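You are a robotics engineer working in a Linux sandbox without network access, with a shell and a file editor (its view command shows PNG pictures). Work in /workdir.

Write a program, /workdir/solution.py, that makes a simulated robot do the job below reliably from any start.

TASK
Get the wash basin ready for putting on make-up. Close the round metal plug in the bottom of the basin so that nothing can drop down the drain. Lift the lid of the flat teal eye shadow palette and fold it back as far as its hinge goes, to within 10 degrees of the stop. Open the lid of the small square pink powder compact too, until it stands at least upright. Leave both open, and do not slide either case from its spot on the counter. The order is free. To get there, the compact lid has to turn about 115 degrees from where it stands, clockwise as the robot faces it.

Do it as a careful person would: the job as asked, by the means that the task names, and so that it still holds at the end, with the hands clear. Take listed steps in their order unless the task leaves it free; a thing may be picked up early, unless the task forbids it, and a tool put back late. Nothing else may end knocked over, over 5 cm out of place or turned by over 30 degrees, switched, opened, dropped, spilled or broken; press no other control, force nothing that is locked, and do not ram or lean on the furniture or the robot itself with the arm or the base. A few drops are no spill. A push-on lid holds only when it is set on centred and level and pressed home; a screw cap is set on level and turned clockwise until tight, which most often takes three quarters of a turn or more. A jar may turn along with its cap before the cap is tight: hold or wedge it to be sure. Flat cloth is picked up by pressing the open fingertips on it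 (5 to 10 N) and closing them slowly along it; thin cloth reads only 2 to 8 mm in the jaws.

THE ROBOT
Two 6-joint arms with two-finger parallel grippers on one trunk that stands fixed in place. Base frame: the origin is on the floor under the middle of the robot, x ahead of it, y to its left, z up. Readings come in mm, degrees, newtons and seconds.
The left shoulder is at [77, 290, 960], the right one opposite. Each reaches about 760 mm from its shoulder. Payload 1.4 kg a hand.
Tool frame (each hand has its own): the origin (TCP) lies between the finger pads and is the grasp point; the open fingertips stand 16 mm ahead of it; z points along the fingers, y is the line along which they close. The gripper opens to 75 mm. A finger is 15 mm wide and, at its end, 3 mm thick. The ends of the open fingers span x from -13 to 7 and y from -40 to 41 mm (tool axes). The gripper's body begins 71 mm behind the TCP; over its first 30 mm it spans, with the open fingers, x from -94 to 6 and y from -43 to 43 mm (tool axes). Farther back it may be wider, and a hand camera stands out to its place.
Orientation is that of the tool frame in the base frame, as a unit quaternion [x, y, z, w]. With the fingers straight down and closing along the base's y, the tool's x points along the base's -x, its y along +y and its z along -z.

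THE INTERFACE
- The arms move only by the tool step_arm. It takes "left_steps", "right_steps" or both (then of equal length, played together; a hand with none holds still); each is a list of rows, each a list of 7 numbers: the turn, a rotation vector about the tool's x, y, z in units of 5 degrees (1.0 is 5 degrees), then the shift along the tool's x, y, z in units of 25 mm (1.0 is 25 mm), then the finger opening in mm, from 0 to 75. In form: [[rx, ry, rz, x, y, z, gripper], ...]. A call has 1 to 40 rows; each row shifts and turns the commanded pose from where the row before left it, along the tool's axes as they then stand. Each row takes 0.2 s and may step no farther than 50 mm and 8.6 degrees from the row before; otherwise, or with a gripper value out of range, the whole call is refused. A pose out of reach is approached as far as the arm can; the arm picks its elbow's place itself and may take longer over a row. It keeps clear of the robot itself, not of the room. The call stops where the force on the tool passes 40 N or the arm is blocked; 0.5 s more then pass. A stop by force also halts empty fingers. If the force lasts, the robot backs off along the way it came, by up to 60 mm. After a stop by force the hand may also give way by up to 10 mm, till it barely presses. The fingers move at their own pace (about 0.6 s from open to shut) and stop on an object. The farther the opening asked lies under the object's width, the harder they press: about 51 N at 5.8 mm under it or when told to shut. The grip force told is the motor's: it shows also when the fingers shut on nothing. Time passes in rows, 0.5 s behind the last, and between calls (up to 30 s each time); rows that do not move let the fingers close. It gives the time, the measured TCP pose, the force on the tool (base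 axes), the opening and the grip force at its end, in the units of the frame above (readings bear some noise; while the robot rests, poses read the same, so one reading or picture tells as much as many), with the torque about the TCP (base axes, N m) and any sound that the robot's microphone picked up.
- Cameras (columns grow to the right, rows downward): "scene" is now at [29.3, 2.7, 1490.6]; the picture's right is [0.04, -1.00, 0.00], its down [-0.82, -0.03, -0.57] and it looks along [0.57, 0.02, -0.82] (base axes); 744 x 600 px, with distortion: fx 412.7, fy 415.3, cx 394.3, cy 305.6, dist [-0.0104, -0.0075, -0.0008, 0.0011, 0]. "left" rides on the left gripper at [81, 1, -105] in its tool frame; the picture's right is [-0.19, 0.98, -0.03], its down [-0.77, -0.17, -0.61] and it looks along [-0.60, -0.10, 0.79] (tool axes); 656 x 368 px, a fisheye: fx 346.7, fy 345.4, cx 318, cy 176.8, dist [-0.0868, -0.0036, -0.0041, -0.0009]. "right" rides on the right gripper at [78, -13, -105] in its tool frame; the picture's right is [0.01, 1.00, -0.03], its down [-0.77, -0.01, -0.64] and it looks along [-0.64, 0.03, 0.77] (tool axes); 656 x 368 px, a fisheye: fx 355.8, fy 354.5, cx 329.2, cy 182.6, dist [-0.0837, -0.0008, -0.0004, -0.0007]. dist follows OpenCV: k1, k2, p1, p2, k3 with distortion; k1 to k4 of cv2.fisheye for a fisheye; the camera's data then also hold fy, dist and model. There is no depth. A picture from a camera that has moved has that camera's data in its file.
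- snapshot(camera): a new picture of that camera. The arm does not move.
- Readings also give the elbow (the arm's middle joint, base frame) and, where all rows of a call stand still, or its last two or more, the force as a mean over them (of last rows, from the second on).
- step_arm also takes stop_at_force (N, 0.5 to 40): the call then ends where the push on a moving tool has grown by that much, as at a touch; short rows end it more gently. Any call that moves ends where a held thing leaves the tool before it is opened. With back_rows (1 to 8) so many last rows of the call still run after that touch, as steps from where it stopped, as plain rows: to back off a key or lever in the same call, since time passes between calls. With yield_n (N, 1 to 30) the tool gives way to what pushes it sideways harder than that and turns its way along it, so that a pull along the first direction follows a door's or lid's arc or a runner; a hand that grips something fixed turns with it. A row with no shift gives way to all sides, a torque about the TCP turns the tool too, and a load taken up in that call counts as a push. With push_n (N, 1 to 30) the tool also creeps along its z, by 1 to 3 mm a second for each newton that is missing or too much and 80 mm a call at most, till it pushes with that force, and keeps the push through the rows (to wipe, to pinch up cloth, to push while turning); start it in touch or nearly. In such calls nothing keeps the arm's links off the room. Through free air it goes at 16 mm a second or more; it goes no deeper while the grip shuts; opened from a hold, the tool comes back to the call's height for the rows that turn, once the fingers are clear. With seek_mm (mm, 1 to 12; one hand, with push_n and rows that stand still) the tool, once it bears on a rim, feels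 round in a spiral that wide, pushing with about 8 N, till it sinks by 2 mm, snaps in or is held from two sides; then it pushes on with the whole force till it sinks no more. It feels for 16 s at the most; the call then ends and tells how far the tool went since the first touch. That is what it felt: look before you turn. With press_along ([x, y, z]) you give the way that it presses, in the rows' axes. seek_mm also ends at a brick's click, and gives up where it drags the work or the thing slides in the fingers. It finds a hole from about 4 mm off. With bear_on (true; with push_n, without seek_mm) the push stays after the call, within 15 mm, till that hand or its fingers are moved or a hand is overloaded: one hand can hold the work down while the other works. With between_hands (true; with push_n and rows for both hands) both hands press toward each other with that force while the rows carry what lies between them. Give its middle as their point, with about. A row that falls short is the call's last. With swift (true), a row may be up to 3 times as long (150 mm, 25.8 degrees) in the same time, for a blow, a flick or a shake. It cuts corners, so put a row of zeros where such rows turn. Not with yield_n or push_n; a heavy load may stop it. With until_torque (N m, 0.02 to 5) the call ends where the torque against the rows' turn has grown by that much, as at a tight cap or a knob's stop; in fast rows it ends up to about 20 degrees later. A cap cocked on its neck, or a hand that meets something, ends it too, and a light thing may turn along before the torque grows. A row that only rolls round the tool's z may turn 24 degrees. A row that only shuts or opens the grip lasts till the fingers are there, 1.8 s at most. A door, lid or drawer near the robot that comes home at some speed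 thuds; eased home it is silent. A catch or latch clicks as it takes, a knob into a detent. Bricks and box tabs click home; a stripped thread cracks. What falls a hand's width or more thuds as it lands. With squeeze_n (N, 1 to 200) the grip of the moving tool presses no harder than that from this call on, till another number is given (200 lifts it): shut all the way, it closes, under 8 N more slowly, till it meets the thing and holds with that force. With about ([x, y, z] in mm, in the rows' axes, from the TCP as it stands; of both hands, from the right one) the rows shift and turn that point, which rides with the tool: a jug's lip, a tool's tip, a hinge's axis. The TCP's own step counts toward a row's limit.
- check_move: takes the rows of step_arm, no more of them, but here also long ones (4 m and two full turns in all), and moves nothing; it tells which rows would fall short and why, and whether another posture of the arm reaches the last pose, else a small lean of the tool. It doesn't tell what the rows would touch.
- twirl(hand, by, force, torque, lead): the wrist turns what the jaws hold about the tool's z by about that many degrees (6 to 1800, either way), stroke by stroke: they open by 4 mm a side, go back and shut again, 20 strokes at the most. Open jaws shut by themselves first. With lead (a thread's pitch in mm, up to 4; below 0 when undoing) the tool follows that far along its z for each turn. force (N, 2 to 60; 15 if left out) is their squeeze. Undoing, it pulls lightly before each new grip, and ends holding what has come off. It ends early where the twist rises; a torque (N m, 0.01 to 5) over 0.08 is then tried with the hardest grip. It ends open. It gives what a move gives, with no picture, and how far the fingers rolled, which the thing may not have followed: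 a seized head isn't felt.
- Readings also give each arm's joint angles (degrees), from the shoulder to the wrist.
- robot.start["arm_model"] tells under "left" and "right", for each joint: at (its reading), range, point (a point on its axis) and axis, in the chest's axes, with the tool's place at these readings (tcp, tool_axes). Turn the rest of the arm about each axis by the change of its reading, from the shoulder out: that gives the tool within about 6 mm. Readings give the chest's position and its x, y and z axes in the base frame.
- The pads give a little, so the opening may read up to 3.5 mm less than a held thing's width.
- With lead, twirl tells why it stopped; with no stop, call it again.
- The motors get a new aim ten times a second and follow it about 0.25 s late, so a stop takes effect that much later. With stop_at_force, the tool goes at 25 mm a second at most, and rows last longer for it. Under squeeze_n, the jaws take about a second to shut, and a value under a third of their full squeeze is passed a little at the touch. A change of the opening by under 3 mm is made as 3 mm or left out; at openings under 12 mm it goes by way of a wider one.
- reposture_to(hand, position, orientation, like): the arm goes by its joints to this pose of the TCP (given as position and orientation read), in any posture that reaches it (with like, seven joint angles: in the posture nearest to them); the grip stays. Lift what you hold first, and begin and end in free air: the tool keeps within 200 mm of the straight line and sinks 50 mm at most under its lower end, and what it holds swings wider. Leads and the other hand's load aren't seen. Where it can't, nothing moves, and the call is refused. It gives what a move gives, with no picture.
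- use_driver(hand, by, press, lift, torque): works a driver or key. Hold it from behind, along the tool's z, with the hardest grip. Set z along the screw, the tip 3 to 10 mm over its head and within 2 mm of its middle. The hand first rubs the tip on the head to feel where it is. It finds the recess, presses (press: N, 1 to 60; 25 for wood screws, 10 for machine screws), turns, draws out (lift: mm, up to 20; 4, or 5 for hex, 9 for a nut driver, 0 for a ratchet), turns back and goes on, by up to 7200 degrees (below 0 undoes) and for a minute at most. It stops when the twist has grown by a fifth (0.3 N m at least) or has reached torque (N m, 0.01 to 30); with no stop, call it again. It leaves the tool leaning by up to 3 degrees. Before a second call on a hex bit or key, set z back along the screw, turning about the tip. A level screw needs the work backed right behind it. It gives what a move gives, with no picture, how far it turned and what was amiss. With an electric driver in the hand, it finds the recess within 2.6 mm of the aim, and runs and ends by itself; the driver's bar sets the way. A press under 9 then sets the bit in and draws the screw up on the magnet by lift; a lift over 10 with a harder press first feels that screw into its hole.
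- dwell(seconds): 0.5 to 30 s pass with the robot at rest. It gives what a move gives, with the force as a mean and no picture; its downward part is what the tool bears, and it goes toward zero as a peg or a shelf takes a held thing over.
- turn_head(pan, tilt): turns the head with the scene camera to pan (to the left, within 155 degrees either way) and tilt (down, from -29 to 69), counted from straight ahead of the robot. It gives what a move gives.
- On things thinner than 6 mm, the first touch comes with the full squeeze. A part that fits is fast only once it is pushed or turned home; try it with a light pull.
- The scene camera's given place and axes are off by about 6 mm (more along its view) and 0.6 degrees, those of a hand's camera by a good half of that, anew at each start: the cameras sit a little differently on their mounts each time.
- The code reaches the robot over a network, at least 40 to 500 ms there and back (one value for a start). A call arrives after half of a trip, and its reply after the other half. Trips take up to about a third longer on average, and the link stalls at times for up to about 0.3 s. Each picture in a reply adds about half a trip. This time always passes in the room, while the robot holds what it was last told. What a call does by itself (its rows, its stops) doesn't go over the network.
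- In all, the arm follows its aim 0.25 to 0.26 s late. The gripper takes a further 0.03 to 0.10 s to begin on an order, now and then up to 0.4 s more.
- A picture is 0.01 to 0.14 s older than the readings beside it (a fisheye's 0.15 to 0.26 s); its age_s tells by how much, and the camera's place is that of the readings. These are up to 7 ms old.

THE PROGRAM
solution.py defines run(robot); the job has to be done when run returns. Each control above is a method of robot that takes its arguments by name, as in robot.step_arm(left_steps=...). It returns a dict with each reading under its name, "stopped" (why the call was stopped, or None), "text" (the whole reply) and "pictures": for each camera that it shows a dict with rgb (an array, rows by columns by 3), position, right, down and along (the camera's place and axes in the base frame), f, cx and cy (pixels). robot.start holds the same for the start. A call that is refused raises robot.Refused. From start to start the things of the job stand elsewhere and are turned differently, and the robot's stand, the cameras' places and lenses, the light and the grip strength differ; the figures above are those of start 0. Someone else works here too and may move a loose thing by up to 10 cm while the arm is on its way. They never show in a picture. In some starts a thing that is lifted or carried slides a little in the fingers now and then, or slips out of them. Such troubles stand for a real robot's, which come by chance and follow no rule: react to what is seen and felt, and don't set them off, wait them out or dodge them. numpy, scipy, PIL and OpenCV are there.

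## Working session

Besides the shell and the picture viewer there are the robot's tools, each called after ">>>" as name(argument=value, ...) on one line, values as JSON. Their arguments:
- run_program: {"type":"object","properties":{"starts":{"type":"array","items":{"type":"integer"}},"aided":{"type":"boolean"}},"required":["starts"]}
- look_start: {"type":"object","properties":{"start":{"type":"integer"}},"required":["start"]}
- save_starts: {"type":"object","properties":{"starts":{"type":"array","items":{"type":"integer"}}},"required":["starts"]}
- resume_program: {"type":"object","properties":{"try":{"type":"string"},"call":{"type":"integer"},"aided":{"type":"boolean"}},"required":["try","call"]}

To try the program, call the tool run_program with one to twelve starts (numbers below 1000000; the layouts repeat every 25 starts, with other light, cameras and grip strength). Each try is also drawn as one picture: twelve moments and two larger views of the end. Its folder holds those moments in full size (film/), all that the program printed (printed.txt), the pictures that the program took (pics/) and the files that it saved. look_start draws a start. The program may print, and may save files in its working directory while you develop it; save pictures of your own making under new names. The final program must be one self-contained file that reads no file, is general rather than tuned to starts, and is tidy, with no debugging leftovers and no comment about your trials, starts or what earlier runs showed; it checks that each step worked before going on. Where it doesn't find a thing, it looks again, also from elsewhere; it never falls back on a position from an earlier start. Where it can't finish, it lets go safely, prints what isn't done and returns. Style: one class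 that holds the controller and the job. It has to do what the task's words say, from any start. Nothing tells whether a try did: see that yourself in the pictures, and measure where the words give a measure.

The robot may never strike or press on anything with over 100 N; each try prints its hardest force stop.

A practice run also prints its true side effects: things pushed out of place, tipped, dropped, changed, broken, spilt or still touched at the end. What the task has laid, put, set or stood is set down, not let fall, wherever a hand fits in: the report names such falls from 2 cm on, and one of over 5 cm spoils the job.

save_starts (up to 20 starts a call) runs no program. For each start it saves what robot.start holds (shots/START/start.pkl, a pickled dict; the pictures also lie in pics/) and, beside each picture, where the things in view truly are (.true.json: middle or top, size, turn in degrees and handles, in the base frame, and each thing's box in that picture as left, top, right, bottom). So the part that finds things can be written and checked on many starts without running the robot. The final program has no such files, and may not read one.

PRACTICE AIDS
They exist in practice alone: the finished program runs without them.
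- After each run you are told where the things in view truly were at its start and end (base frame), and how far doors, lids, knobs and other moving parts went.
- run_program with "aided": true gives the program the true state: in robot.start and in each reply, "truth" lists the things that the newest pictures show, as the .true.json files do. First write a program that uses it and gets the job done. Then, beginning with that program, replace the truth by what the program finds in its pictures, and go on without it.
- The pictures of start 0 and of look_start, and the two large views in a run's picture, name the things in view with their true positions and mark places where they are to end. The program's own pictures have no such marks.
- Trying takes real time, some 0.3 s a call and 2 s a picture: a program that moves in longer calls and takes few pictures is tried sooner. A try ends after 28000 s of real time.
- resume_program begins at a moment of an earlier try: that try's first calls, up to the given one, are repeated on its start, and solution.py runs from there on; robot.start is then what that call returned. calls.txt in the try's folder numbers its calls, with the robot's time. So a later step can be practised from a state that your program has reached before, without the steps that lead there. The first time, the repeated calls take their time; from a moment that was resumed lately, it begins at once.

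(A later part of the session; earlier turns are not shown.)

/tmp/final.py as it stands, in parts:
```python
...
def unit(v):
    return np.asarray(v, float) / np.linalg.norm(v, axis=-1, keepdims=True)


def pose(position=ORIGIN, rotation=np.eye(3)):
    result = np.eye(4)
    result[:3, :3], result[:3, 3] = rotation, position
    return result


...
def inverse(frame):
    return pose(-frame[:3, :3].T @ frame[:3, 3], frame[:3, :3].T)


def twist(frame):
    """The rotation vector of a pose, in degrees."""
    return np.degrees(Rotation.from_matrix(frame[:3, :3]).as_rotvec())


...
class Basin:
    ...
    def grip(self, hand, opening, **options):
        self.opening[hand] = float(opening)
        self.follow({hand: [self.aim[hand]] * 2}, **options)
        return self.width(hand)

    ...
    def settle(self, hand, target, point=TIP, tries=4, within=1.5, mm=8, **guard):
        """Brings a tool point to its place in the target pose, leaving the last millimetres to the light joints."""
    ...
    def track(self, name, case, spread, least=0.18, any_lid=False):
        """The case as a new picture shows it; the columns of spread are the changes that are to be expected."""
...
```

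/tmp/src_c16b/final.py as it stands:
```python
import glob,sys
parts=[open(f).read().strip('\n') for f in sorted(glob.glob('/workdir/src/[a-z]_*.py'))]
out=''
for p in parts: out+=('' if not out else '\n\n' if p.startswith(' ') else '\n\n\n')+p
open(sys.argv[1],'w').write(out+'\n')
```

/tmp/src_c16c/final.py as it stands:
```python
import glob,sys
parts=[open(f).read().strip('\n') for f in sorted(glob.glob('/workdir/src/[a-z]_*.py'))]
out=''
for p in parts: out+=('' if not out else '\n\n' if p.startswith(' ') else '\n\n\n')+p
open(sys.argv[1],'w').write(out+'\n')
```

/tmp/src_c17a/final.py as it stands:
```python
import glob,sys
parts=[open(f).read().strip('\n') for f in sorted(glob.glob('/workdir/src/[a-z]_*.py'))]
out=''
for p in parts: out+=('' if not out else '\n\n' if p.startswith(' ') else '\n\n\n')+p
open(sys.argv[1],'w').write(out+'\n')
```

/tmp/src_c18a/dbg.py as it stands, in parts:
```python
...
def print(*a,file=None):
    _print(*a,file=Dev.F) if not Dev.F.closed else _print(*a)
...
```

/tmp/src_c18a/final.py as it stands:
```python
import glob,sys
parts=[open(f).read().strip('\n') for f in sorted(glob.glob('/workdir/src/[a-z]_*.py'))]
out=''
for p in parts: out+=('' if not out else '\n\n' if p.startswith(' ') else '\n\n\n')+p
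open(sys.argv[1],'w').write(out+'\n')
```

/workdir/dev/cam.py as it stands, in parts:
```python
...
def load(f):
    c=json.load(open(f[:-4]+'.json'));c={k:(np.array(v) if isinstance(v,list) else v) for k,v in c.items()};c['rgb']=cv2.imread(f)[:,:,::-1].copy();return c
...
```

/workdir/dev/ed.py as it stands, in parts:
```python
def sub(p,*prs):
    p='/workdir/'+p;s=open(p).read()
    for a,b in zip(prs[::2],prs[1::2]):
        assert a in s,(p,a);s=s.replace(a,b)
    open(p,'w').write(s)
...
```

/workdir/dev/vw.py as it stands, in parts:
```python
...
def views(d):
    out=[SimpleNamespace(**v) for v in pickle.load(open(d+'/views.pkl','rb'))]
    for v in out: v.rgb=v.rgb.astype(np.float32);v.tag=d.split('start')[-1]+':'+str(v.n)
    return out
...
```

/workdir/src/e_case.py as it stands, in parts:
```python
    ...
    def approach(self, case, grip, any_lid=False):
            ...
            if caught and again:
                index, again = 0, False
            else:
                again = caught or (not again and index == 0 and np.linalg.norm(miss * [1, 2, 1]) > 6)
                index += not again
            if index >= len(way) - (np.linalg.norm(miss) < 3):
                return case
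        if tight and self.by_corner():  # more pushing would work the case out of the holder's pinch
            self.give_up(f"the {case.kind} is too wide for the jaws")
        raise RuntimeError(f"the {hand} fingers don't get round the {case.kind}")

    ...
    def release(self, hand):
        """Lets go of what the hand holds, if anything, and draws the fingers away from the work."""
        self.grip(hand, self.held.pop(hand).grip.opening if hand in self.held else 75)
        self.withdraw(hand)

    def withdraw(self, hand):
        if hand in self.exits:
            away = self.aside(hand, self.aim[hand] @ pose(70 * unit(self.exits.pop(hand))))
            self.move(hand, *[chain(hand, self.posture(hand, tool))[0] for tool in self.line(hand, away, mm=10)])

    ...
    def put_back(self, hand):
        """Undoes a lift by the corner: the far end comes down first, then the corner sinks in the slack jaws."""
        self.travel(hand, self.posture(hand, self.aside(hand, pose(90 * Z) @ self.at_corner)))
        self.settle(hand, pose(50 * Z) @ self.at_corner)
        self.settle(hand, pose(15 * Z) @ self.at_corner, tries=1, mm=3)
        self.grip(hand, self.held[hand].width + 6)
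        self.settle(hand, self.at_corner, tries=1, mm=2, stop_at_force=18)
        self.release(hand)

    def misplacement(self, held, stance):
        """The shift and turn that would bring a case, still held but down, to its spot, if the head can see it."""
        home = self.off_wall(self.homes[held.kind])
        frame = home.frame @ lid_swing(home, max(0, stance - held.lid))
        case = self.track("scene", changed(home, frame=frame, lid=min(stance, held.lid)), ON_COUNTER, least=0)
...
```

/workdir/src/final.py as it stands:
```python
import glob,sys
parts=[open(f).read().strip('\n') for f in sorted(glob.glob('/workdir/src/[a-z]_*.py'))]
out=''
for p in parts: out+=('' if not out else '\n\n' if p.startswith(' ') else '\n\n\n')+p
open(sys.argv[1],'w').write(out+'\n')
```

>>> run_program(starts=[323,223,73,325,200], aided=true)

```text
start 323: the program ran to its end; ended at 249 s after 158 calls; force stops 0; side effects: none; picture: runs/118_start323/film.png
truly, at the start (base frame, mm): basin stopper middle [700.0, 42.0, 709.0], slid to 14.0 (shut 0.0, open 14.0); compact lid middle [638.0, 289.0, 824.0], turned to -0.0 degrees (shut 0.0, open 115.0); compact lid middle [705.0, -204.0, 821.0], turned to -0.0 degrees (shut 0.0, open 115.0); bathroom light switch middle [456.0, 392.0, 1211.0], turned to 50.0 degrees (shut 0.0, open 50.0); fan switch middle [508.0, 388.0, 1201.0], turned to -0.0 degrees (shut 0.0, open 50.0); tip-out tray middle [501.0, 97.0, 673.0], turned to -0.0 degrees (shut 0.0, open 40.0)
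truly, at the end (base frame, mm): basin stopper middle [700.0, 42.0, 709.0], slid to 14.0 (shut 0.0, open 14.0); compact lid middle [632.0, 288.0, 824.0], turned to -0.0 degrees (shut 0.0, open 115.0); compact lid middle [705.0, -204.0, 821.0], turned to -0.0 degrees (shut 0.0, open 115.0); bathroom light switch middle [456.0, 392.0, 1211.0], turned to 50.0 degrees (shut 0.0, open 50.0); fan switch middle [508.0, 388.0, 1201.0], turned to -0.0 degrees (shut 0.0, open 50.0)
truly, parts that move: basin stopper slides from 0 (shut) to 14 (open) mm: 14 at the start, 14 to 14 on the way, 14 at the end; compact lid turns from 0 (shut) to 115 (open) degrees: -0 at the start, -0 to -0 on the way, -0 at the end; compact lid turns from 0 (shut) to 115 (open) degrees: -0 at the start, -0 to -0 on the way, -0 at the end; bathroom light switch turns from 0 (shut) to 50 (open) degrees: 50 at the start, 50 to 50 on the way, 50 at the end; fan switch turns from 0 (shut) to 50 (open) degrees: -0 at the start, -0 to -0 on the way, -0 at the end; tip-out tray turns from 0 (shut) to 40 (open) degrees: -0 at the start, -0 to -0 on the way, -0 at the end; compact lid turns from 0 (shut) to 115 (open) degrees: -0 at the start, -0 to -0 on the way, -0 at the end; hot basin tap turns from 0 (shut) to 120 (open) degrees: 0 at the start, 0 to 0 on the way, 0 at the end

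start 223: the program ran to its end; ended at 265 s after 167 calls; force stops 0; side effects: none; picture: runs/118_start223/film.png
truly, at the start (base frame, mm): basin stopper middle [700.0, 42.0, 709.0], slid to 14.0 (shut 0.0, open 14.0); compact lid middle [638.0, 289.0, 824.0], turned to -0.0 degrees (shut 0.0, open 115.0); compact lid middle [705.0, -204.0, 821.0], turned to -0.0 degrees (shut 0.0, open 115.0); bathroom light switch middle [456.0, 392.0, 1211.0], turned to 50.0 degrees (shut 0.0, open 50.0); fan switch middle [508.0, 388.0, 1201.0], turned to -0.0 degrees (shut 0.0, open 50.0); tip-out tray middle [501.0, 97.0, 673.0], turned to -0.0 degrees (shut 0.0, open 40.0); eye shadow palette middle [638.0, 289.0, 814.0], turned -72.0 degrees; powder compact middle [705.0, -204.0, 812.0], turned -18.0 degrees
truly, at the end (base frame, mm): basin stopper middle [700.0, 42.0, 709.0], slid to 14.0 (shut 0.0, open 14.0); compact lid middle [636.0, 292.0, 824.0], turned to -0.0 degrees (shut 0.0, open 115.0); compact lid middle [705.0, -204.0, 821.0], turned to -0.0 degrees (shut 0.0, open 115.0); bathroom light switch middle [456.0, 392.0, 1211.0], turned to 50.0 degrees (shut 0.0, open 50.0); fan switch middle [508.0, 388.0, 1201.0], turned to -0.0 degrees (shut 0.0, open 50.0)
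truly, parts that move: basin stopper slides from 0 (shut) to 14 (open) mm: 14 at the start, 14 to 14 on the way, 14 at the end; compact lid turns from 0 (shut) to 115 (open) degrees: -0 at the start, -0 to -0 on the way, -0 at the end; compact lid turns from 0 (shut) to 115 (open) degrees: -0 at the start, -0 to -0 on the way, -0 at the end; bathroom light switch turns from 0 (shut) to 50 (open) degrees: 50 at the start, 50 to 50 on the way, 50 at the end; fan switch turns from 0 (shut) to 50 (open) degrees: -0 at the start, -0 to -0 on the way, -0 at the end; tip-out tray turns from 0 (shut) to 40 (open) degrees: -0 at the start, -0 to -0 on the way, -0 at the end; compact lid turns from 0 (shut) to 115 (open) degrees: -0 at the start, -0 to -0 on the way, -0 at the end; hot basin tap turns from 0 (shut) to 120 (open) degrees: 0 at the start, 0 to 0 on the way, 0 at the end

start 73: the program ran to its end; ended at 256 s after 162 calls; force stops 0; side effects: palette was pushed out of place; picture: runs/118_start73/film.png
truly, at the start (base frame, mm): basin stopper middle [700.0, 42.0, 709.0], slid to 14.0 (shut 0.0, open 14.0); compact lid middle [638.0, 289.0, 824.0], turned to -0.0 degrees (shut 0.0, open 115.0); compact lid middle [705.0, -204.0, 821.0], turned to -0.0 degrees (shut 0.0, open 115.0); bathroom light switch middle [456.0, 392.0, 1211.0], turned to 50.0 degrees (shut 0.0, open 50.0); tip-out tray middle [501.0, 97.0, 673.0], turned to -0.0 degrees (shut 0.0, open 40.0); fan switch middle [508.0, 388.0, 1201.0], turned to -0.0 degrees (shut 0.0, open 50.0); eye shadow palette middle [639.0, 289.0, 814.0], turned -72.0 degrees
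truly, at the end (base frame, mm): basin stopper middle [700.0, 42.0, 703.0], slid to 8.0 (shut 0.0, open 14.0); compact lid middle [676.0, 70.0, 717.0], turned to -0.0 degrees (shut 0.0, open 115.0); compact lid middle [705.0, -204.0, 821.0], turned to -0.0 degrees (shut 0.0, open 115.0); bathroom light switch middle [456.0, 392.0, 1211.0], turned to 50.0 degrees (shut 0.0, open 50.0); fan switch middle [508.0, 388.0, 1201.0], turned to -0.0 degrees (shut 0.0, open 50.0)
truly, parts that move: basin stopper slides from 0 (shut) to 14 (open) mm: 14 at the start, 8 to 14 on the way, 8 at the end; compact lid turns from 0 (shut) to 115 (open) degrees: -0 at the start, -0 to -0 on the way, -0 at the end; compact lid turns from 0 (shut) to 115 (open) degrees: -0 at the start, -0 to -0 on the way, -0 at the end; bathroom light switch turns from 0 (shut) to 50 (open) degrees: 50 at the start, 50 to 50 on the way, 50 at the end; tip-out tray turns from 0 (shut) to 40 (open) degrees: -0 at the start, -0 to -0 on the way, -0 at the end; fan switch turns from 0 (shut) to 50 (open) degrees: -0 at the start, -0 to -0 on the way, -0 at the end; compact lid turns from 0 (shut) to 115 (open) degrees: -0 at the start, -0 to -0 on the way, -0 at the end; hot basin tap turns from 0 (shut) to 120 (open) degrees: 0 at the start, 0 to 0 on the way, 0 at the end

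start 325: the program ran to its end; ended at 268 s after 173 calls; force stops 0; side effects: none; picture: runs/118_start325/film.png
truly, at the start (base frame, mm): basin stopper middle [588.0, -122.0, 700.0], slid to 14.0 (shut 0.0, open 14.0); compact lid middle [731.0, 101.0, 814.0], turned to -0.0 degrees (shut 0.0, open 115.0); compact lid middle [321.0, -78.0, 814.0], turned to -0.0 degrees (shut 0.0, open 115.0); powder compact middle [321.0, -77.0, 803.0], turned 6.0 degrees; soap pump middle [504.0, -322.0, 972.0], slid to -0.0 (shut 0.0, open 12.0); soap bottle middle [500.0, -328.0, 875.0], turned -155.0 degrees; bath soap box middle [526.0, -393.0, 1054.0], turned -141.0 degrees; small rubber duck middle [571.0, -343.0, 1058.0], turned -171.0 degrees; toothbrush middle [619.0, -344.0, 1129.0], turned -51.0 degrees; cold basin tap middle [621.0, -293.0, 846.0], turned to 0.0 degrees (shut 0.0, open 120.0); tip-out tray middle [490.0, 59.0, 664.0], turned to -0.0 degrees (shut 0.0, open 40.0); drain lift rod middle [674.0, -271.0, 869.0], slid to -0.0 (shut 0.0, open 20.0)
truly, at the end (base frame, mm): basin stopper middle [588.0, -122.0, 700.0], slid to 14.0 (shut 0.0, open 14.0); compact lid middle [754.0, 46.0, 843.0], turned to 114.7 degrees (shut 0.0, open 115.0); compact lid middle [321.0, -78.0, 814.0], turned to -0.0 degrees (shut 0.0, open 115.0); toothbrush middle [619.0, -344.0, 1129.0], turned -51.0 degrees; bathroom light switch middle [672.0, 297.0, 1202.0], turned to 50.0 degrees (shut 0.0, open 50.0); small rubber duck middle [571.0, -343.0, 1058.0], turned -171.0 degrees; bath soap box middle [526.0, -393.0, 1054.0], turned -141.0 degrees; fan switch middle [705.0, 257.0, 1193.0], turned to -0.0 degrees (shut 0.0, open 50.0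); right mirror door middle [490.0, -367.0, 1728.0], slid to 0.0 (shut 0.0, open 225.0); soap pump middle [504.0, -322.0, 972.0], slid to -0.0 (shut 0.0, open 12.0)
truly, parts that move: basin stopper slides from 0 (shut) to 14 (open) mm: 14 at the start, 14 to 14 on the way, 14 at the end; compact lid turns from 0 (shut) to 115 (open) degrees: -0 at the start, -0 to -0 on the way, -0 at the end; compact lid turns from 0 (shut) to 115 (open) degrees: -0 at the start, -0 to -0 on the way, -0 at the end; soap pump slides from 0 (shut) to 12 (open) mm: -0 at the start, -0 to -0 on the way, -0 at the end; cold basin tap turns from 0 (shut) to 120 (open) degrees: 0 at the start, 0 to 0 on the way, 0 at the end; tip-out tray turns from 0 (shut) to 40 (open) degrees: -0 at the start, -0 to -0 on the way, -0 at the end; drain lift rod slides from 0 (shut) to 20 (open) mm: -0 at the start, -0 to -0 on the way, -0 at the end; bathroom light switch turns from 0 (shut) to 50 (open) degrees: 50 at the start, 50 to 50 on the way, 50 at the end

start 200: the program ran to its end; ended at 340 s after 219 calls; force stops 0; side effects: none; picture: runs/118_start200/film.png
truly, at the start (base frame, mm): basin stopper middle [588.0, -122.0, 700.0], slid to 14.0 (shut 0.0, open 14.0); compact lid middle [731.0, 101.0, 814.0], turned to -0.0 degrees (shut 0.0, open 115.0); compact lid middle [321.0, -78.0, 814.0], turned to -0.0 degrees (shut 0.0, open 115.0); powder compact middle [321.0, -77.0, 803.0], turned 6.0 degrees; soap pump middle [504.0, -322.0, 972.0], slid to -0.0 (shut 0.0, open 12.0); soap bottle middle [500.0, -328.0, 875.0], turned -155.0 degrees; bath soap box middle [526.0, -393.0, 1054.0], turned -141.0 degrees; small rubber duck middle [571.0, -343.0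, 1058.0], turned -171.0 degrees; tip-out tray middle [490.0, 59.0, 664.0], turned to -0.0 degrees (shut 0.0, open 40.0); cold basin tap middle [621.0, -293.0, 846.0], turned to 0.0 degrees (shut 0.0, open 120.0); toothbrush middle [619.0, -344.0, 1129.0], turned -51.0 degrees; drain lift rod middle [674.0, -271.0, 869.0], slid to -0.0 (shut 0.0, open 20.0); hot basin tap middle [706.0, -223.0, 846.0], turned to 0.0 degrees (shut 0.0, open 120.0)
truly, at the end (base frame, mm): basin stopper middle [588.0, -122.0, 700.0], slid to 14.0 (shut 0.0, open 14.0); compact lid middle [758.0, 52.0, 842.0], turned to 115.0 degrees (shut 0.0, open 115.0); compact lid middle [321.0, -78.0, 814.0], turned to -0.0 degrees (shut 0.0, open 115.0); toothbrush middle [619.0, -344.0, 1129.0], turned -51.0 degrees; bathroom light switch middle [672.0, 297.0, 1202.0], turned to 50.0 degrees (shut 0.0, open 50.0); small rubber duck middle [571.0, -343.0, 1058.0], turned -171.0 degrees; bath soap box middle [526.0, -393.0, 1054.0], turned -141.0 degrees; fan switch middle [705.0, 257.0, 1193.0], turned to -0.0 degrees (shut 0.0, open 50.0); soap pump middle [504.0, -322.0, 972.0], slid to -0.0 (shut 0.0, open 12.0); right mirror door middle [490.0, -367.0, 1728.0], slid to 0.0 (shut 0.0, open 225.0)
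truly, parts that move: basin stopper slides from 0 (shut) to 14 (open) mm: 14 at the start, 14 to 14 on the way, 14 at the end; compact lid turns from 0 (shut) to 115 (open) degrees: -0 at the start, -0 to -0 on the way, -0 at the end; compact lid turns from 0 (shut) to 115 (open) degrees: -0 at the start, -0 to -0 on the way, -0 at the end; soap pump slides from 0 (shut) to 12 (open) mm: -0 at the start, -0 to -0 on the way, -0 at the end; tip-out tray turns from 0 (shut) to 40 (open) degrees: -0 at the start, -0 to -0 on the way, -0 at the end; cold basin tap turns from 0 (shut) to 120 (open) degrees: 0 at the start, 0 to 0 on the way, 0 at the end; drain lift rod slides from 0 (shut) to 20 (open) mm: -0 at the start, -0 to -0 on the way, -0 at the end; hot basin tap turns from 0 (shut) to 120 (open) degrees: 0 at the start, 0 to 0 on the way, 0 at the end
```

```bash
cd /workdir; for d in runs/118_*; do echo $d; grep -v "^[0-9]* [lrs] sup\|^MARK" $d/track.txt | cut -c1-130; done
```

```text
runs/118_start200
ROOM [-2.5 13.7  3. ] 0.2
TAKE palette left [-55.3   1.   13.1] [ 86.6  -7.  -49.5] score -9.0
PINCH l lid exp 70.4 got 71.8 out 0.0
SETTING (0, 55, -1) 53 -18
TAKE palette right [-18.  -0.   7.] [29.2  1.2 95.6] score 32.0
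PINCH r base exp 71.8 got 69.8 out 0.0
PINCH r base exp 71.8 got 69.6 out 4.2
TAKE palette left [22.  -0.1 14.4] [ 55.9   2.9 -82.9] score 23.0
TAKE palette left [  0.  -13.1  56.7] [ 81.9 -28.7 -49.7] score 25.0
CHECK palette sup 0.42 [12.  5.] 1.0 fix true 52 off [12.  4.  0.] yaw 0 0
DOWN palette 53
SEEN palette lid 50 [-3.  3.] 0.0 true 51 off [-3.  3.  0.] yaw 0
SPREAD
  WAY [-26.7   5.9  18.4] [ 76.6 -35.9 -53.3] [  0.  -61.3  41.4] score 7
SEEN palette lid 115 [ 2. -3.] 2.0 true 115 off [ 1. -2.  0.] yaw 1
runs/118_start223
ROOM [13.7 20.3 -6. ] 0.1
TAKE palette left [-47.8  11.4  12.2] [ 56.1 -80.1 -20.8] score 1.0
SETTING (0, 10, 1) 53 -19
TAKE palette right [18.  -0.3  5.9] [-55.9   0.   82.9] score 3.0
Not done: palette, as the palette is too wide for the jaws.
runs/118_start323
ROOM [ 0.3 23.6 -6. ] 0.1
TAKE palette left [-47.   10.2  10. ] [ 55.1 -78.7 -27.6] score 6.0
SETTING (0, 10, 1) 53 -14
TAKE palette right [18.  -0.3  5.9] [-55.9   0.   82.9] score 3.0
Not done: palette, as the palette is too wide for the jaws.
runs/118_start325
ROOM [-18.6  -3.3   3. ] 0.7
TAKE palette right [-53.7   0.    8.4] [ 86.6   0.  -50. ] score 2.0
PINCH r lid exp 68.6 got 70.3 out 0.0
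SETTING (np.float64(-51.65521957682217), 65, -1) 119 1
TAKE palette left [18.  -0.   5.4] [55.9  1.  82.9] score 27.0
TAKE palette right [-22.   -0.1  13.1] [ 29.2   3.3 -95.6] score 35.0
TAKE palette right [-51.7 -13.   57.5] [ 90.6 -21.1 -36.6] score 18.0
PINCH r faces exp 7.3 got 12.4 out 0.0
CHECK palette sup 0.65 [ 2. -6.] -4.0  true 115 off [ 1. -7.  2.] yaw -3 0
DOWN palette 119
SEEN palette lid 115 [ 1. -7.] -2.0 true 115 off [ 0. -8.  0.] yaw -2
runs/118_start73
ROOM [15.8  4.  -6. ] -1.4
TAKE palette left [-48.6  12.6  14.3] [ 56.8 -81.1 -13.9] score -3.0
SETTING (0, 10, 1) 45 -21
TAKE palette right [18.  -0.3  5.9] [-55.9   0.   82.9] score 3.0
Not done: palette, as the palette is too wide for the jaws.
```

```bash
cd /workdir; tail -24 runs/118_start73/track.txt | cut -c1-80; python - <<'E'
import pickle,sys,numpy as np
sys.path.insert(0,'/tmp')
from final import *
np.set_printoptions(precision=0,suppress=True,linewidth=200)
for d in ('73','223','323'):
    L=pickle.load(open(f'runs/118_start{d}/log.pkl','rb'))['log'];V=pickle.load(open(f'runs/118_start{d}/views.pkl','rb'))
    R=[inverse(v['tools']['left'])@v['fit']['frame'] for v in V if v['name']=='right' and 'fit' in v]
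    print(d,'turn in the pinch',[int(twist(r@inverse(R[1]))[1]) for r in R[::2]],'pinch point',inverse(R[1])[:3,3],inverse(R[-1])[:3,3])
    if d=='73':
        for l in L[-13:]: print(l['n'],l['t'],l['h'],l['tool'][:3,3],l['aim'][:3,3]-l['tool'][:3,3],l['g'],l['stop'])
E
ls runs/118_start73/film
```

```text
61 r sup 0.45 k1.080 L0 [ 40.  -10.6 -31.1] y [-1 57 -9] 75.0 -0.0
65 r sup 0.50 k1.080 L0 [ 21.5  -5.5 -14.5] y [-3 57 -7] 75.0 -0.0
69 r sup 0.41 k1.080 L0 [ 16.6  -9.  -19.5] y [ -1  56 -11] 75.0 -0.0
73 r sup 0.42 k1.080 L0 [ 12.  -13.6 -11.8] y [-2 57 -8] 75.0 -0.0
77 r sup 0.48 k1.080 L0 [ 11.3 -12.4  -8.2] y [ 1 57 -8] 75.0 -0.0
81 r sup 0.52 k1.080 L0 [ 27.1 -19.1 -12.2] y [  0  56 -13] 75.0 -0.0
85 r sup 0.49 k1.080 L0 [ 21.6 -14.7  -9.4] y [ -1  56 -12] 75.0 -0.0
89 r sup 0.50 k1.080 L0 [ 18.3 -11.6  -8. ] y [ -2  56 -11] 75.0 -0.0
93 r sup 0.50 k1.080 L0 [ 17.9 -11.5  -7.9] y [ -2  56 -10] 75.0 -0.0
97 r sup 0.57 k1.080 L0 [ 16.7 -10.3  -6.8] y [-1 57 -9] 75.0 -0.0
101 r sup 0.48 k1.080 L0 [ 14.3 -13.3 -12. ] y [ 0 57 -9] 75.0 -0.0
105 r sup 0.51 k1.080 L0 [ 12.1 -13.4  -9.5] y [ 0 57 -8] 75.0 -0.0
109 r sup 0.44 k1.080 L0 [ 15.  -15.2 -10.9] y [ 1 57 -8] 75.0 -0.0
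113 r sup 0.51 k1.080 L0 [ 13.7 -12.7 -11.3] y [ 0 57 -9] 75.0 -0.0
117 r sup 0.40 k1.080 L0 [ 12.4 -12.4 -12. ] y [  0  56 -11] 75.0 -0.0
121 r sup 0.59 k1.080 L0 [ 19.9 -10.6  -7.5] y [ 1 57 -8] 75.0 -0.0
125 r sup 0.56 k1.080 L0 [ 21.4 -10.5  -7.6] y [ -1  56 -10] 75.0 -0.0
129 r sup 0.59 k1.080 L0 [21.  -9.3 -7.4] y [ -2  56 -12] 75.0 -0.0
133 r sup 0.57 k1.080 L0 [ 23.6 -10.3 -10.6] y [ -1  56 -12] 75.0 -0.0
137 r sup 0.56 k1.080 L0 [ 22.8 -10.6  -9. ] y [-1 57 -9] 75.0 -0.0
141 r sup 0.55 k1.080 L0 [ 23.5 -10.7 -10.2] y [-3 57 -8] 75.0 -0.0
145 r sup 0.54 k1.080 L0 [ 21.  -10.4 -12.8] y [ -1  56 -10] 75.0 -0.0
149 r sup 0.48 k1.080 L0 [ 19.2 -11.6 -17.1] y [ -1  56 -10] 75.0 -0.0
Not done: palette, as the palette is too wide for the jaws.
73 turn in the pinch [0, 0, 0, -2, -1, -2, -3, -1, -3, 0, -2, -3, -2] pinch point [-37.  -2. -32.] [-50.  -2. -19.]
150 222.2 right [ 385. -101. 1110.] [-2.  6. 19.] 75.0 None
151 224.4 right [ 369. -157. 1154.] [ 1. -1.  2.] 75.0 None
152 228.1 right [ 353. -181. 1360.] [-1.  1. -1.] 75.0 None
153 233.9 left [644. 231. 911.] [-2.  1.  4.] 18.8 None
154 236.2 left [641. 233. 873.] [-1.  1.  9.] 18.8 None
155 237.5 left [641. 233. 876.] [-0.  1.  8.] 18.8 None
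156 241.2 left [644. 231. 846.] [-2.  2.  2.] 18.8 None
157 242.8 left [645. 231. 844.] [-3.  2.  5.] 24.9 None
158 246.3 left [638. 233. 828.] [1. 1. 2.] 24.9 None
159 247.9 left [638. 234. 827.] [1. 0. 2.] 42.0 None
160 250.1 left [583. 191. 849.] [ 1.  0. 13.] 42.0 None
161 251.7 left [584. 191. 863.] [-0.  0. -1.] 74.8 None
162 256.5 left [ 351.  174. 1365.] [ 1.  6. -6.] 75.0 None
223 turn in the pinch [0, 0, 0, 0, 0, 0, 0, 0, 0, 0, 0, 0, 0, 0, 0] pinch point [-58.  24.   9.] [-56.  27.   8.]
323 turn in the pinch [0, 0, 0, 0, 0, 0, 0, 0, 0, 0, 0, 0, 0, 0, 0] pinch point [-57.  23.   9.] [-57.  27.   7.]
00_0s.png
01_10s.png
02_22s.png
03_37s.png
04_56s.png
05_73s.png
06_107s.png
07_130s.png
08_156s.png
09_185s.png
10_218s.png
11_256s.png
```

View /workdir/runs/118_start73/film.png

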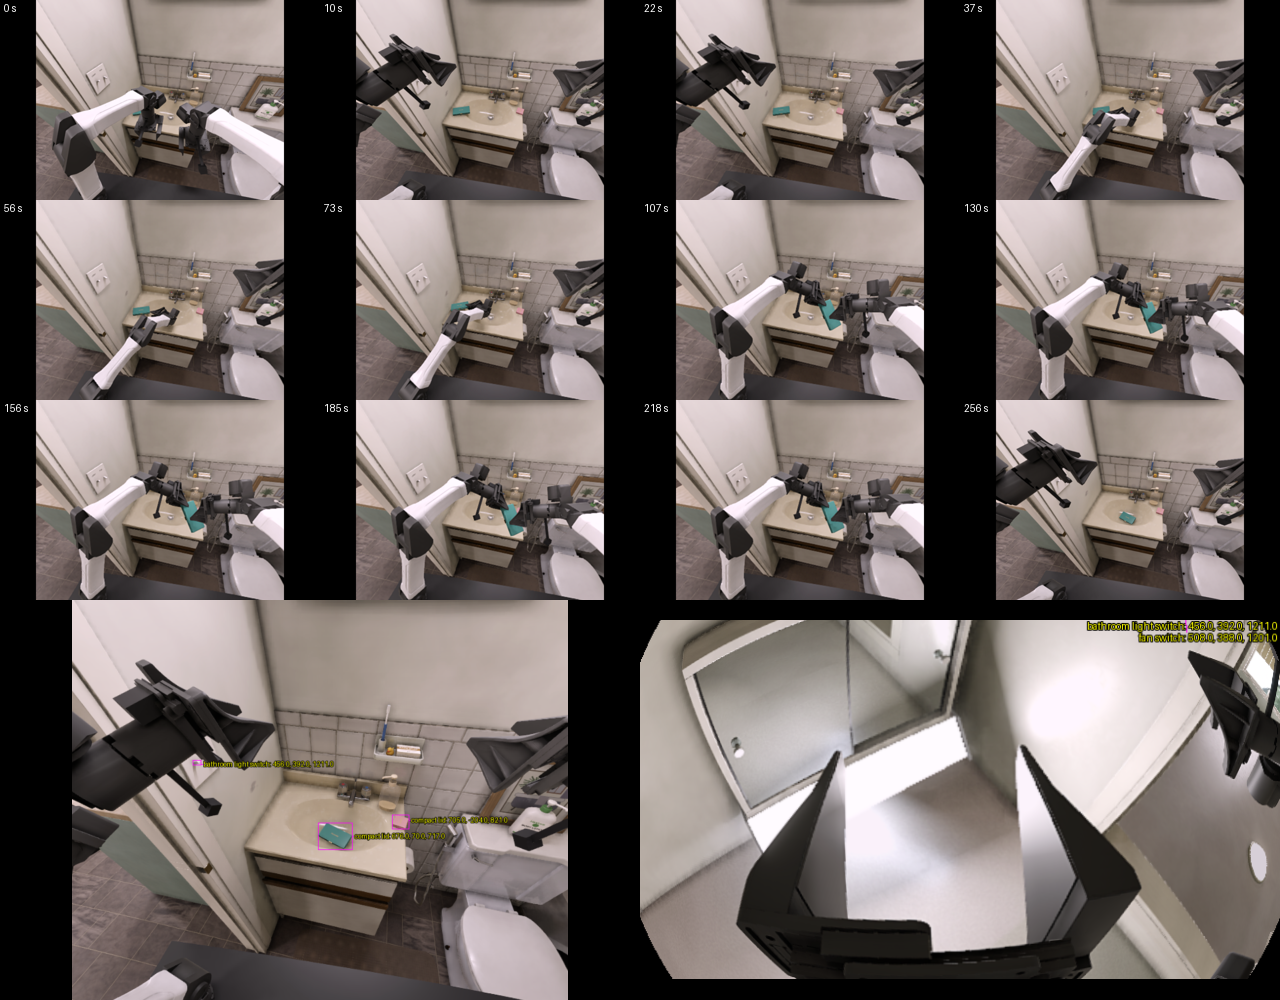

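```bash
cd /workdir; python - <<'E'
exec(open('dev/ed.py').read())
sub('src/e_case.py','''        self.settle(hand, self.at_corner, tries=1, mm=2, stop_at_force=18)
        self.release(hand)
''','''        self.settle(hand, self.at_corner, tries=1, mm=2, stop_at_force=18)
        self.grip(hand, self.held.pop(hand).grip.opening)
        inward = unit(self.at_corner[:3, 2] * [1, 1, 0])
        for back, down in ((4, 6), (35, 8)):  # keeps the lower finger from dragging the case along
            self.settle(hand, pose(-back * inward - down * Z) @ self.at_corner, tries=1, mm=3)
        self.withdraw(hand)
''')
E
src/mk j8; awk 'length>120' /tmp/final.py; python - <<'E'
import pickle,sys,numpy as np
np.set_printoptions(precision=0,suppress=True,linewidth=200)
for d in ('73','223'):
    L=pickle.load(open(f'/workdir/runs/118_start{d}/log.pkl','rb'))['log']
    i=[k for k,l in enumerate(L) if l['h']=='left' and 15<l['g']<25][0]
    for l in L[i-2:i+2]+L[-7:-1]: print(l['n'],l['t'],l['h'],l['tool'][:3,3],l['aim'][:3,3]-l['tool'][:3,3],l['g'],l['stop'])
    print()
E
sed -n '/TAKE palette right/,+5p' runs/118_start73/track.txt | cut -c1-80; python dev/fits.py 118_start73 $(sed -n '/TAKE palette right/,+6p' runs/118_start73/track.txt | awk '$2=="r"{print $1}')
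```

```text
undefined: set() unused: {'time'}
43 60.9 left [641. 233. 823.] [ 0.  3. -2.] 42.0 None
45 62.7 left [642. 233. 825.] [-0.  3. -3.] 42.0 None
46 65.1 left [642. 233. 825.] [-1.  3. -3.] 20.2 None
47 67.1 left [638. 235. 835.] [ 4.  1. 17.] 19.0 None
156 241.2 left [644. 231. 846.] [-2.  2.  2.] 18.8 None
157 242.8 left [645. 231. 844.] [-3.  2.  5.] 24.9 None
158 246.3 left [638. 233. 828.] [1. 1. 2.] 24.9 None
159 247.9 left [638. 234. 827.] [1. 0. 2.] 42.0 None
160 250.1 left [583. 191. 849.] [ 1.  0. 13.] 42.0 None
161 251.7 left [584. 191. 863.] [-0.  0. -1.] 74.8 None

41 59.1 left [639. 232. 824.] [ 0.  2. -2.] 42.0 None
43 60.8 left [639. 232. 824.] [ 1.  2. -2.] 42.0 None
44 63.9 left [639. 233. 829.] [ 0.  1. -7.] 20.6 None
45 65.9 left [637. 235. 841.] [ 3. -0. 11.] 19.1 None
161 249.5 left [639. 232. 842.] [-1.  2. -5.] 18.9 None
162 250.6 left [638. 232. 840.] [ 0.  1. -3.] 24.8 None
163 253.9 left [638. 232. 822.] [ 1.  1. -2.] 24.8 None
164 255.5 left [638. 233. 822.] [ 1.  0. -2.] 41.8 None
165 257.8 left [582. 193. 848.] [0. 0. 8.] 41.8 None
166 259.9 left [584. 194. 857.] [-1. -1. -0.] 74.8 None

TAKE palette right [18.  -0.3  5.9] [-55.9   0.   82.9] score 3.0
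55 r sup 0.55 k1.080 L0 [132.9 -12.  -62.1] y [-5 57 -3] 75.0 -0.0
58 r sup 0.39 k1.080 L0 [ 67.7 -15.8 -44.1] y [ -1  56 -10] 75.0 -0.0
61 r sup 0.45 k1.080 L0 [ 40.  -10.6 -31.1] y [-1 57 -9] 75.0 -0.0
65 r sup 0.50 k1.080 L0 [ 21.5  -5.5 -14.5] y [-3 57 -7] 75.0 -0.0
69 r sup 0.41 k1.080 L0 [ 16.6  -9.  -19.5] y [ -1  56 -11] 75.0 -0.0
```

View /workdir/dev/t.png

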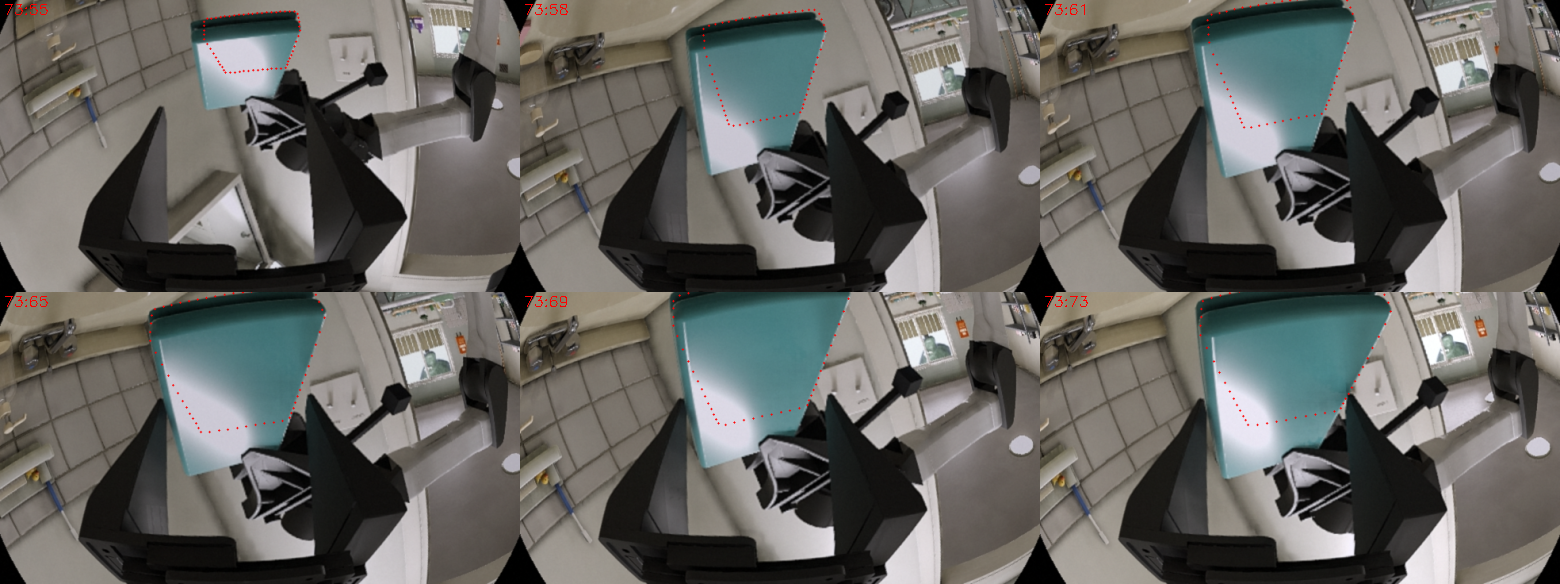

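```bash
cd /workdir; python - <<'E'
import glob,re,numpy as np
rows=[]
for f in sorted(glob.glob('runs/*/track.txt')):
    if int(f[5:8])<92: continue
    parts=re.split(r'(?m)^TAKE ',open(f).read())
    for prev,p in zip(parts,parts[1:]):
        T=re.findall(r'(?m)^\d+ [lr] sup ([\d.]+) k[\d.]+ L(\d+)',p)
        if len(T)<4 or T[0][1]!='0' or 'MARK up' in p: continue
        s=[float(t[0]) for t in T]
        rows.append((max(s[1:3]),f[5:-10],p[:14],s[:6],len(s),re.findall(r'(?:Trying again|Not done).*',p)[:1]))
rows.sort();print(len(rows),np.percentile([r[0] for r in rows],[2,5,10,50]))
for r in rows[:14]: print(*r)
E
```

```text
323 [0.6244 0.701  0.772  0.94  ]
0.45 118_start73 palette right  [0.55, 0.39, 0.45, 0.5, 0.41, 0.42] 25 ['Not done: palette, as the palette is too wide for the jaws.']
0.53 106_start223 palette right  [0.51, 0.52, 0.53, 0.39, 0.41, 0.42] 23 []
0.54 106_start224 palette right  [0.62, 0.42, 0.54, 0.52, 0.48, 0.46] 10 ['Trying again, as the right hand has missed the palette.']
0.58 106_start223 palette right  [0.59, 0.57, 0.58, 0.39, 0.36, 0.47] 29 ["Trying again, as the right fingers don't get round the palette."]
0.59 114_start300 compact right  [0.58, 0.55, 0.59, 0.54, 0.59, 0.58] 8 ['Trying again, as the right hand has missed the compact.']
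0.62 103_start49 palette right  [0.5, 0.62, 0.59, 0.51, 0.54, 0.61] 12 []
0.62 105_start230 palette right  [0.58, 0.62, 0.61, 0.62, 0.6, 0.69] 12 []
0.63 092_start108 compact right  [0.85, 0.63, 0.62, 0.62, 0.75, 0.87] 8 []
0.63 092_start110 compact right  [0.79, 0.63, 0.63, 0.66, 0.62, 0.69] 9 []
0.63 114_start300 compact right  [0.67, 0.62, 0.63, 0.63, 0.65, 0.66] 6 []
0.65 093_start116 palette right  [0.7, 0.65, 0.58, 0.93, 0.94, 0.98] 12 []
0.68 102_start124 palette right  [0.65, 0.68, 0.65, 0.74, 0.83, 0.78] 12 []
0.68 106_start200 palette left [ [0.62, 0.68, 0.51, 0.42, 0.39, 0.38] 18 []
0.68 115_start300 compact right  [0.78, 0.68, 0.65, 0.63, 0.68, 0.73] 9 []
```

```bash
cd /workdir; python - <<'E'
exec(open('dev/ed.py').read())
sub('src/e_case.py','''f"the {case.kind} is too wide for the jaws"''','''f"the wide open jaws don't go over the {case.kind}"''')
E
src/mk j11; awk 'length>120' /tmp/final.py; cp -r src /tmp/src_c18b
```

```text
undefined: set() unused: {'time'}
```

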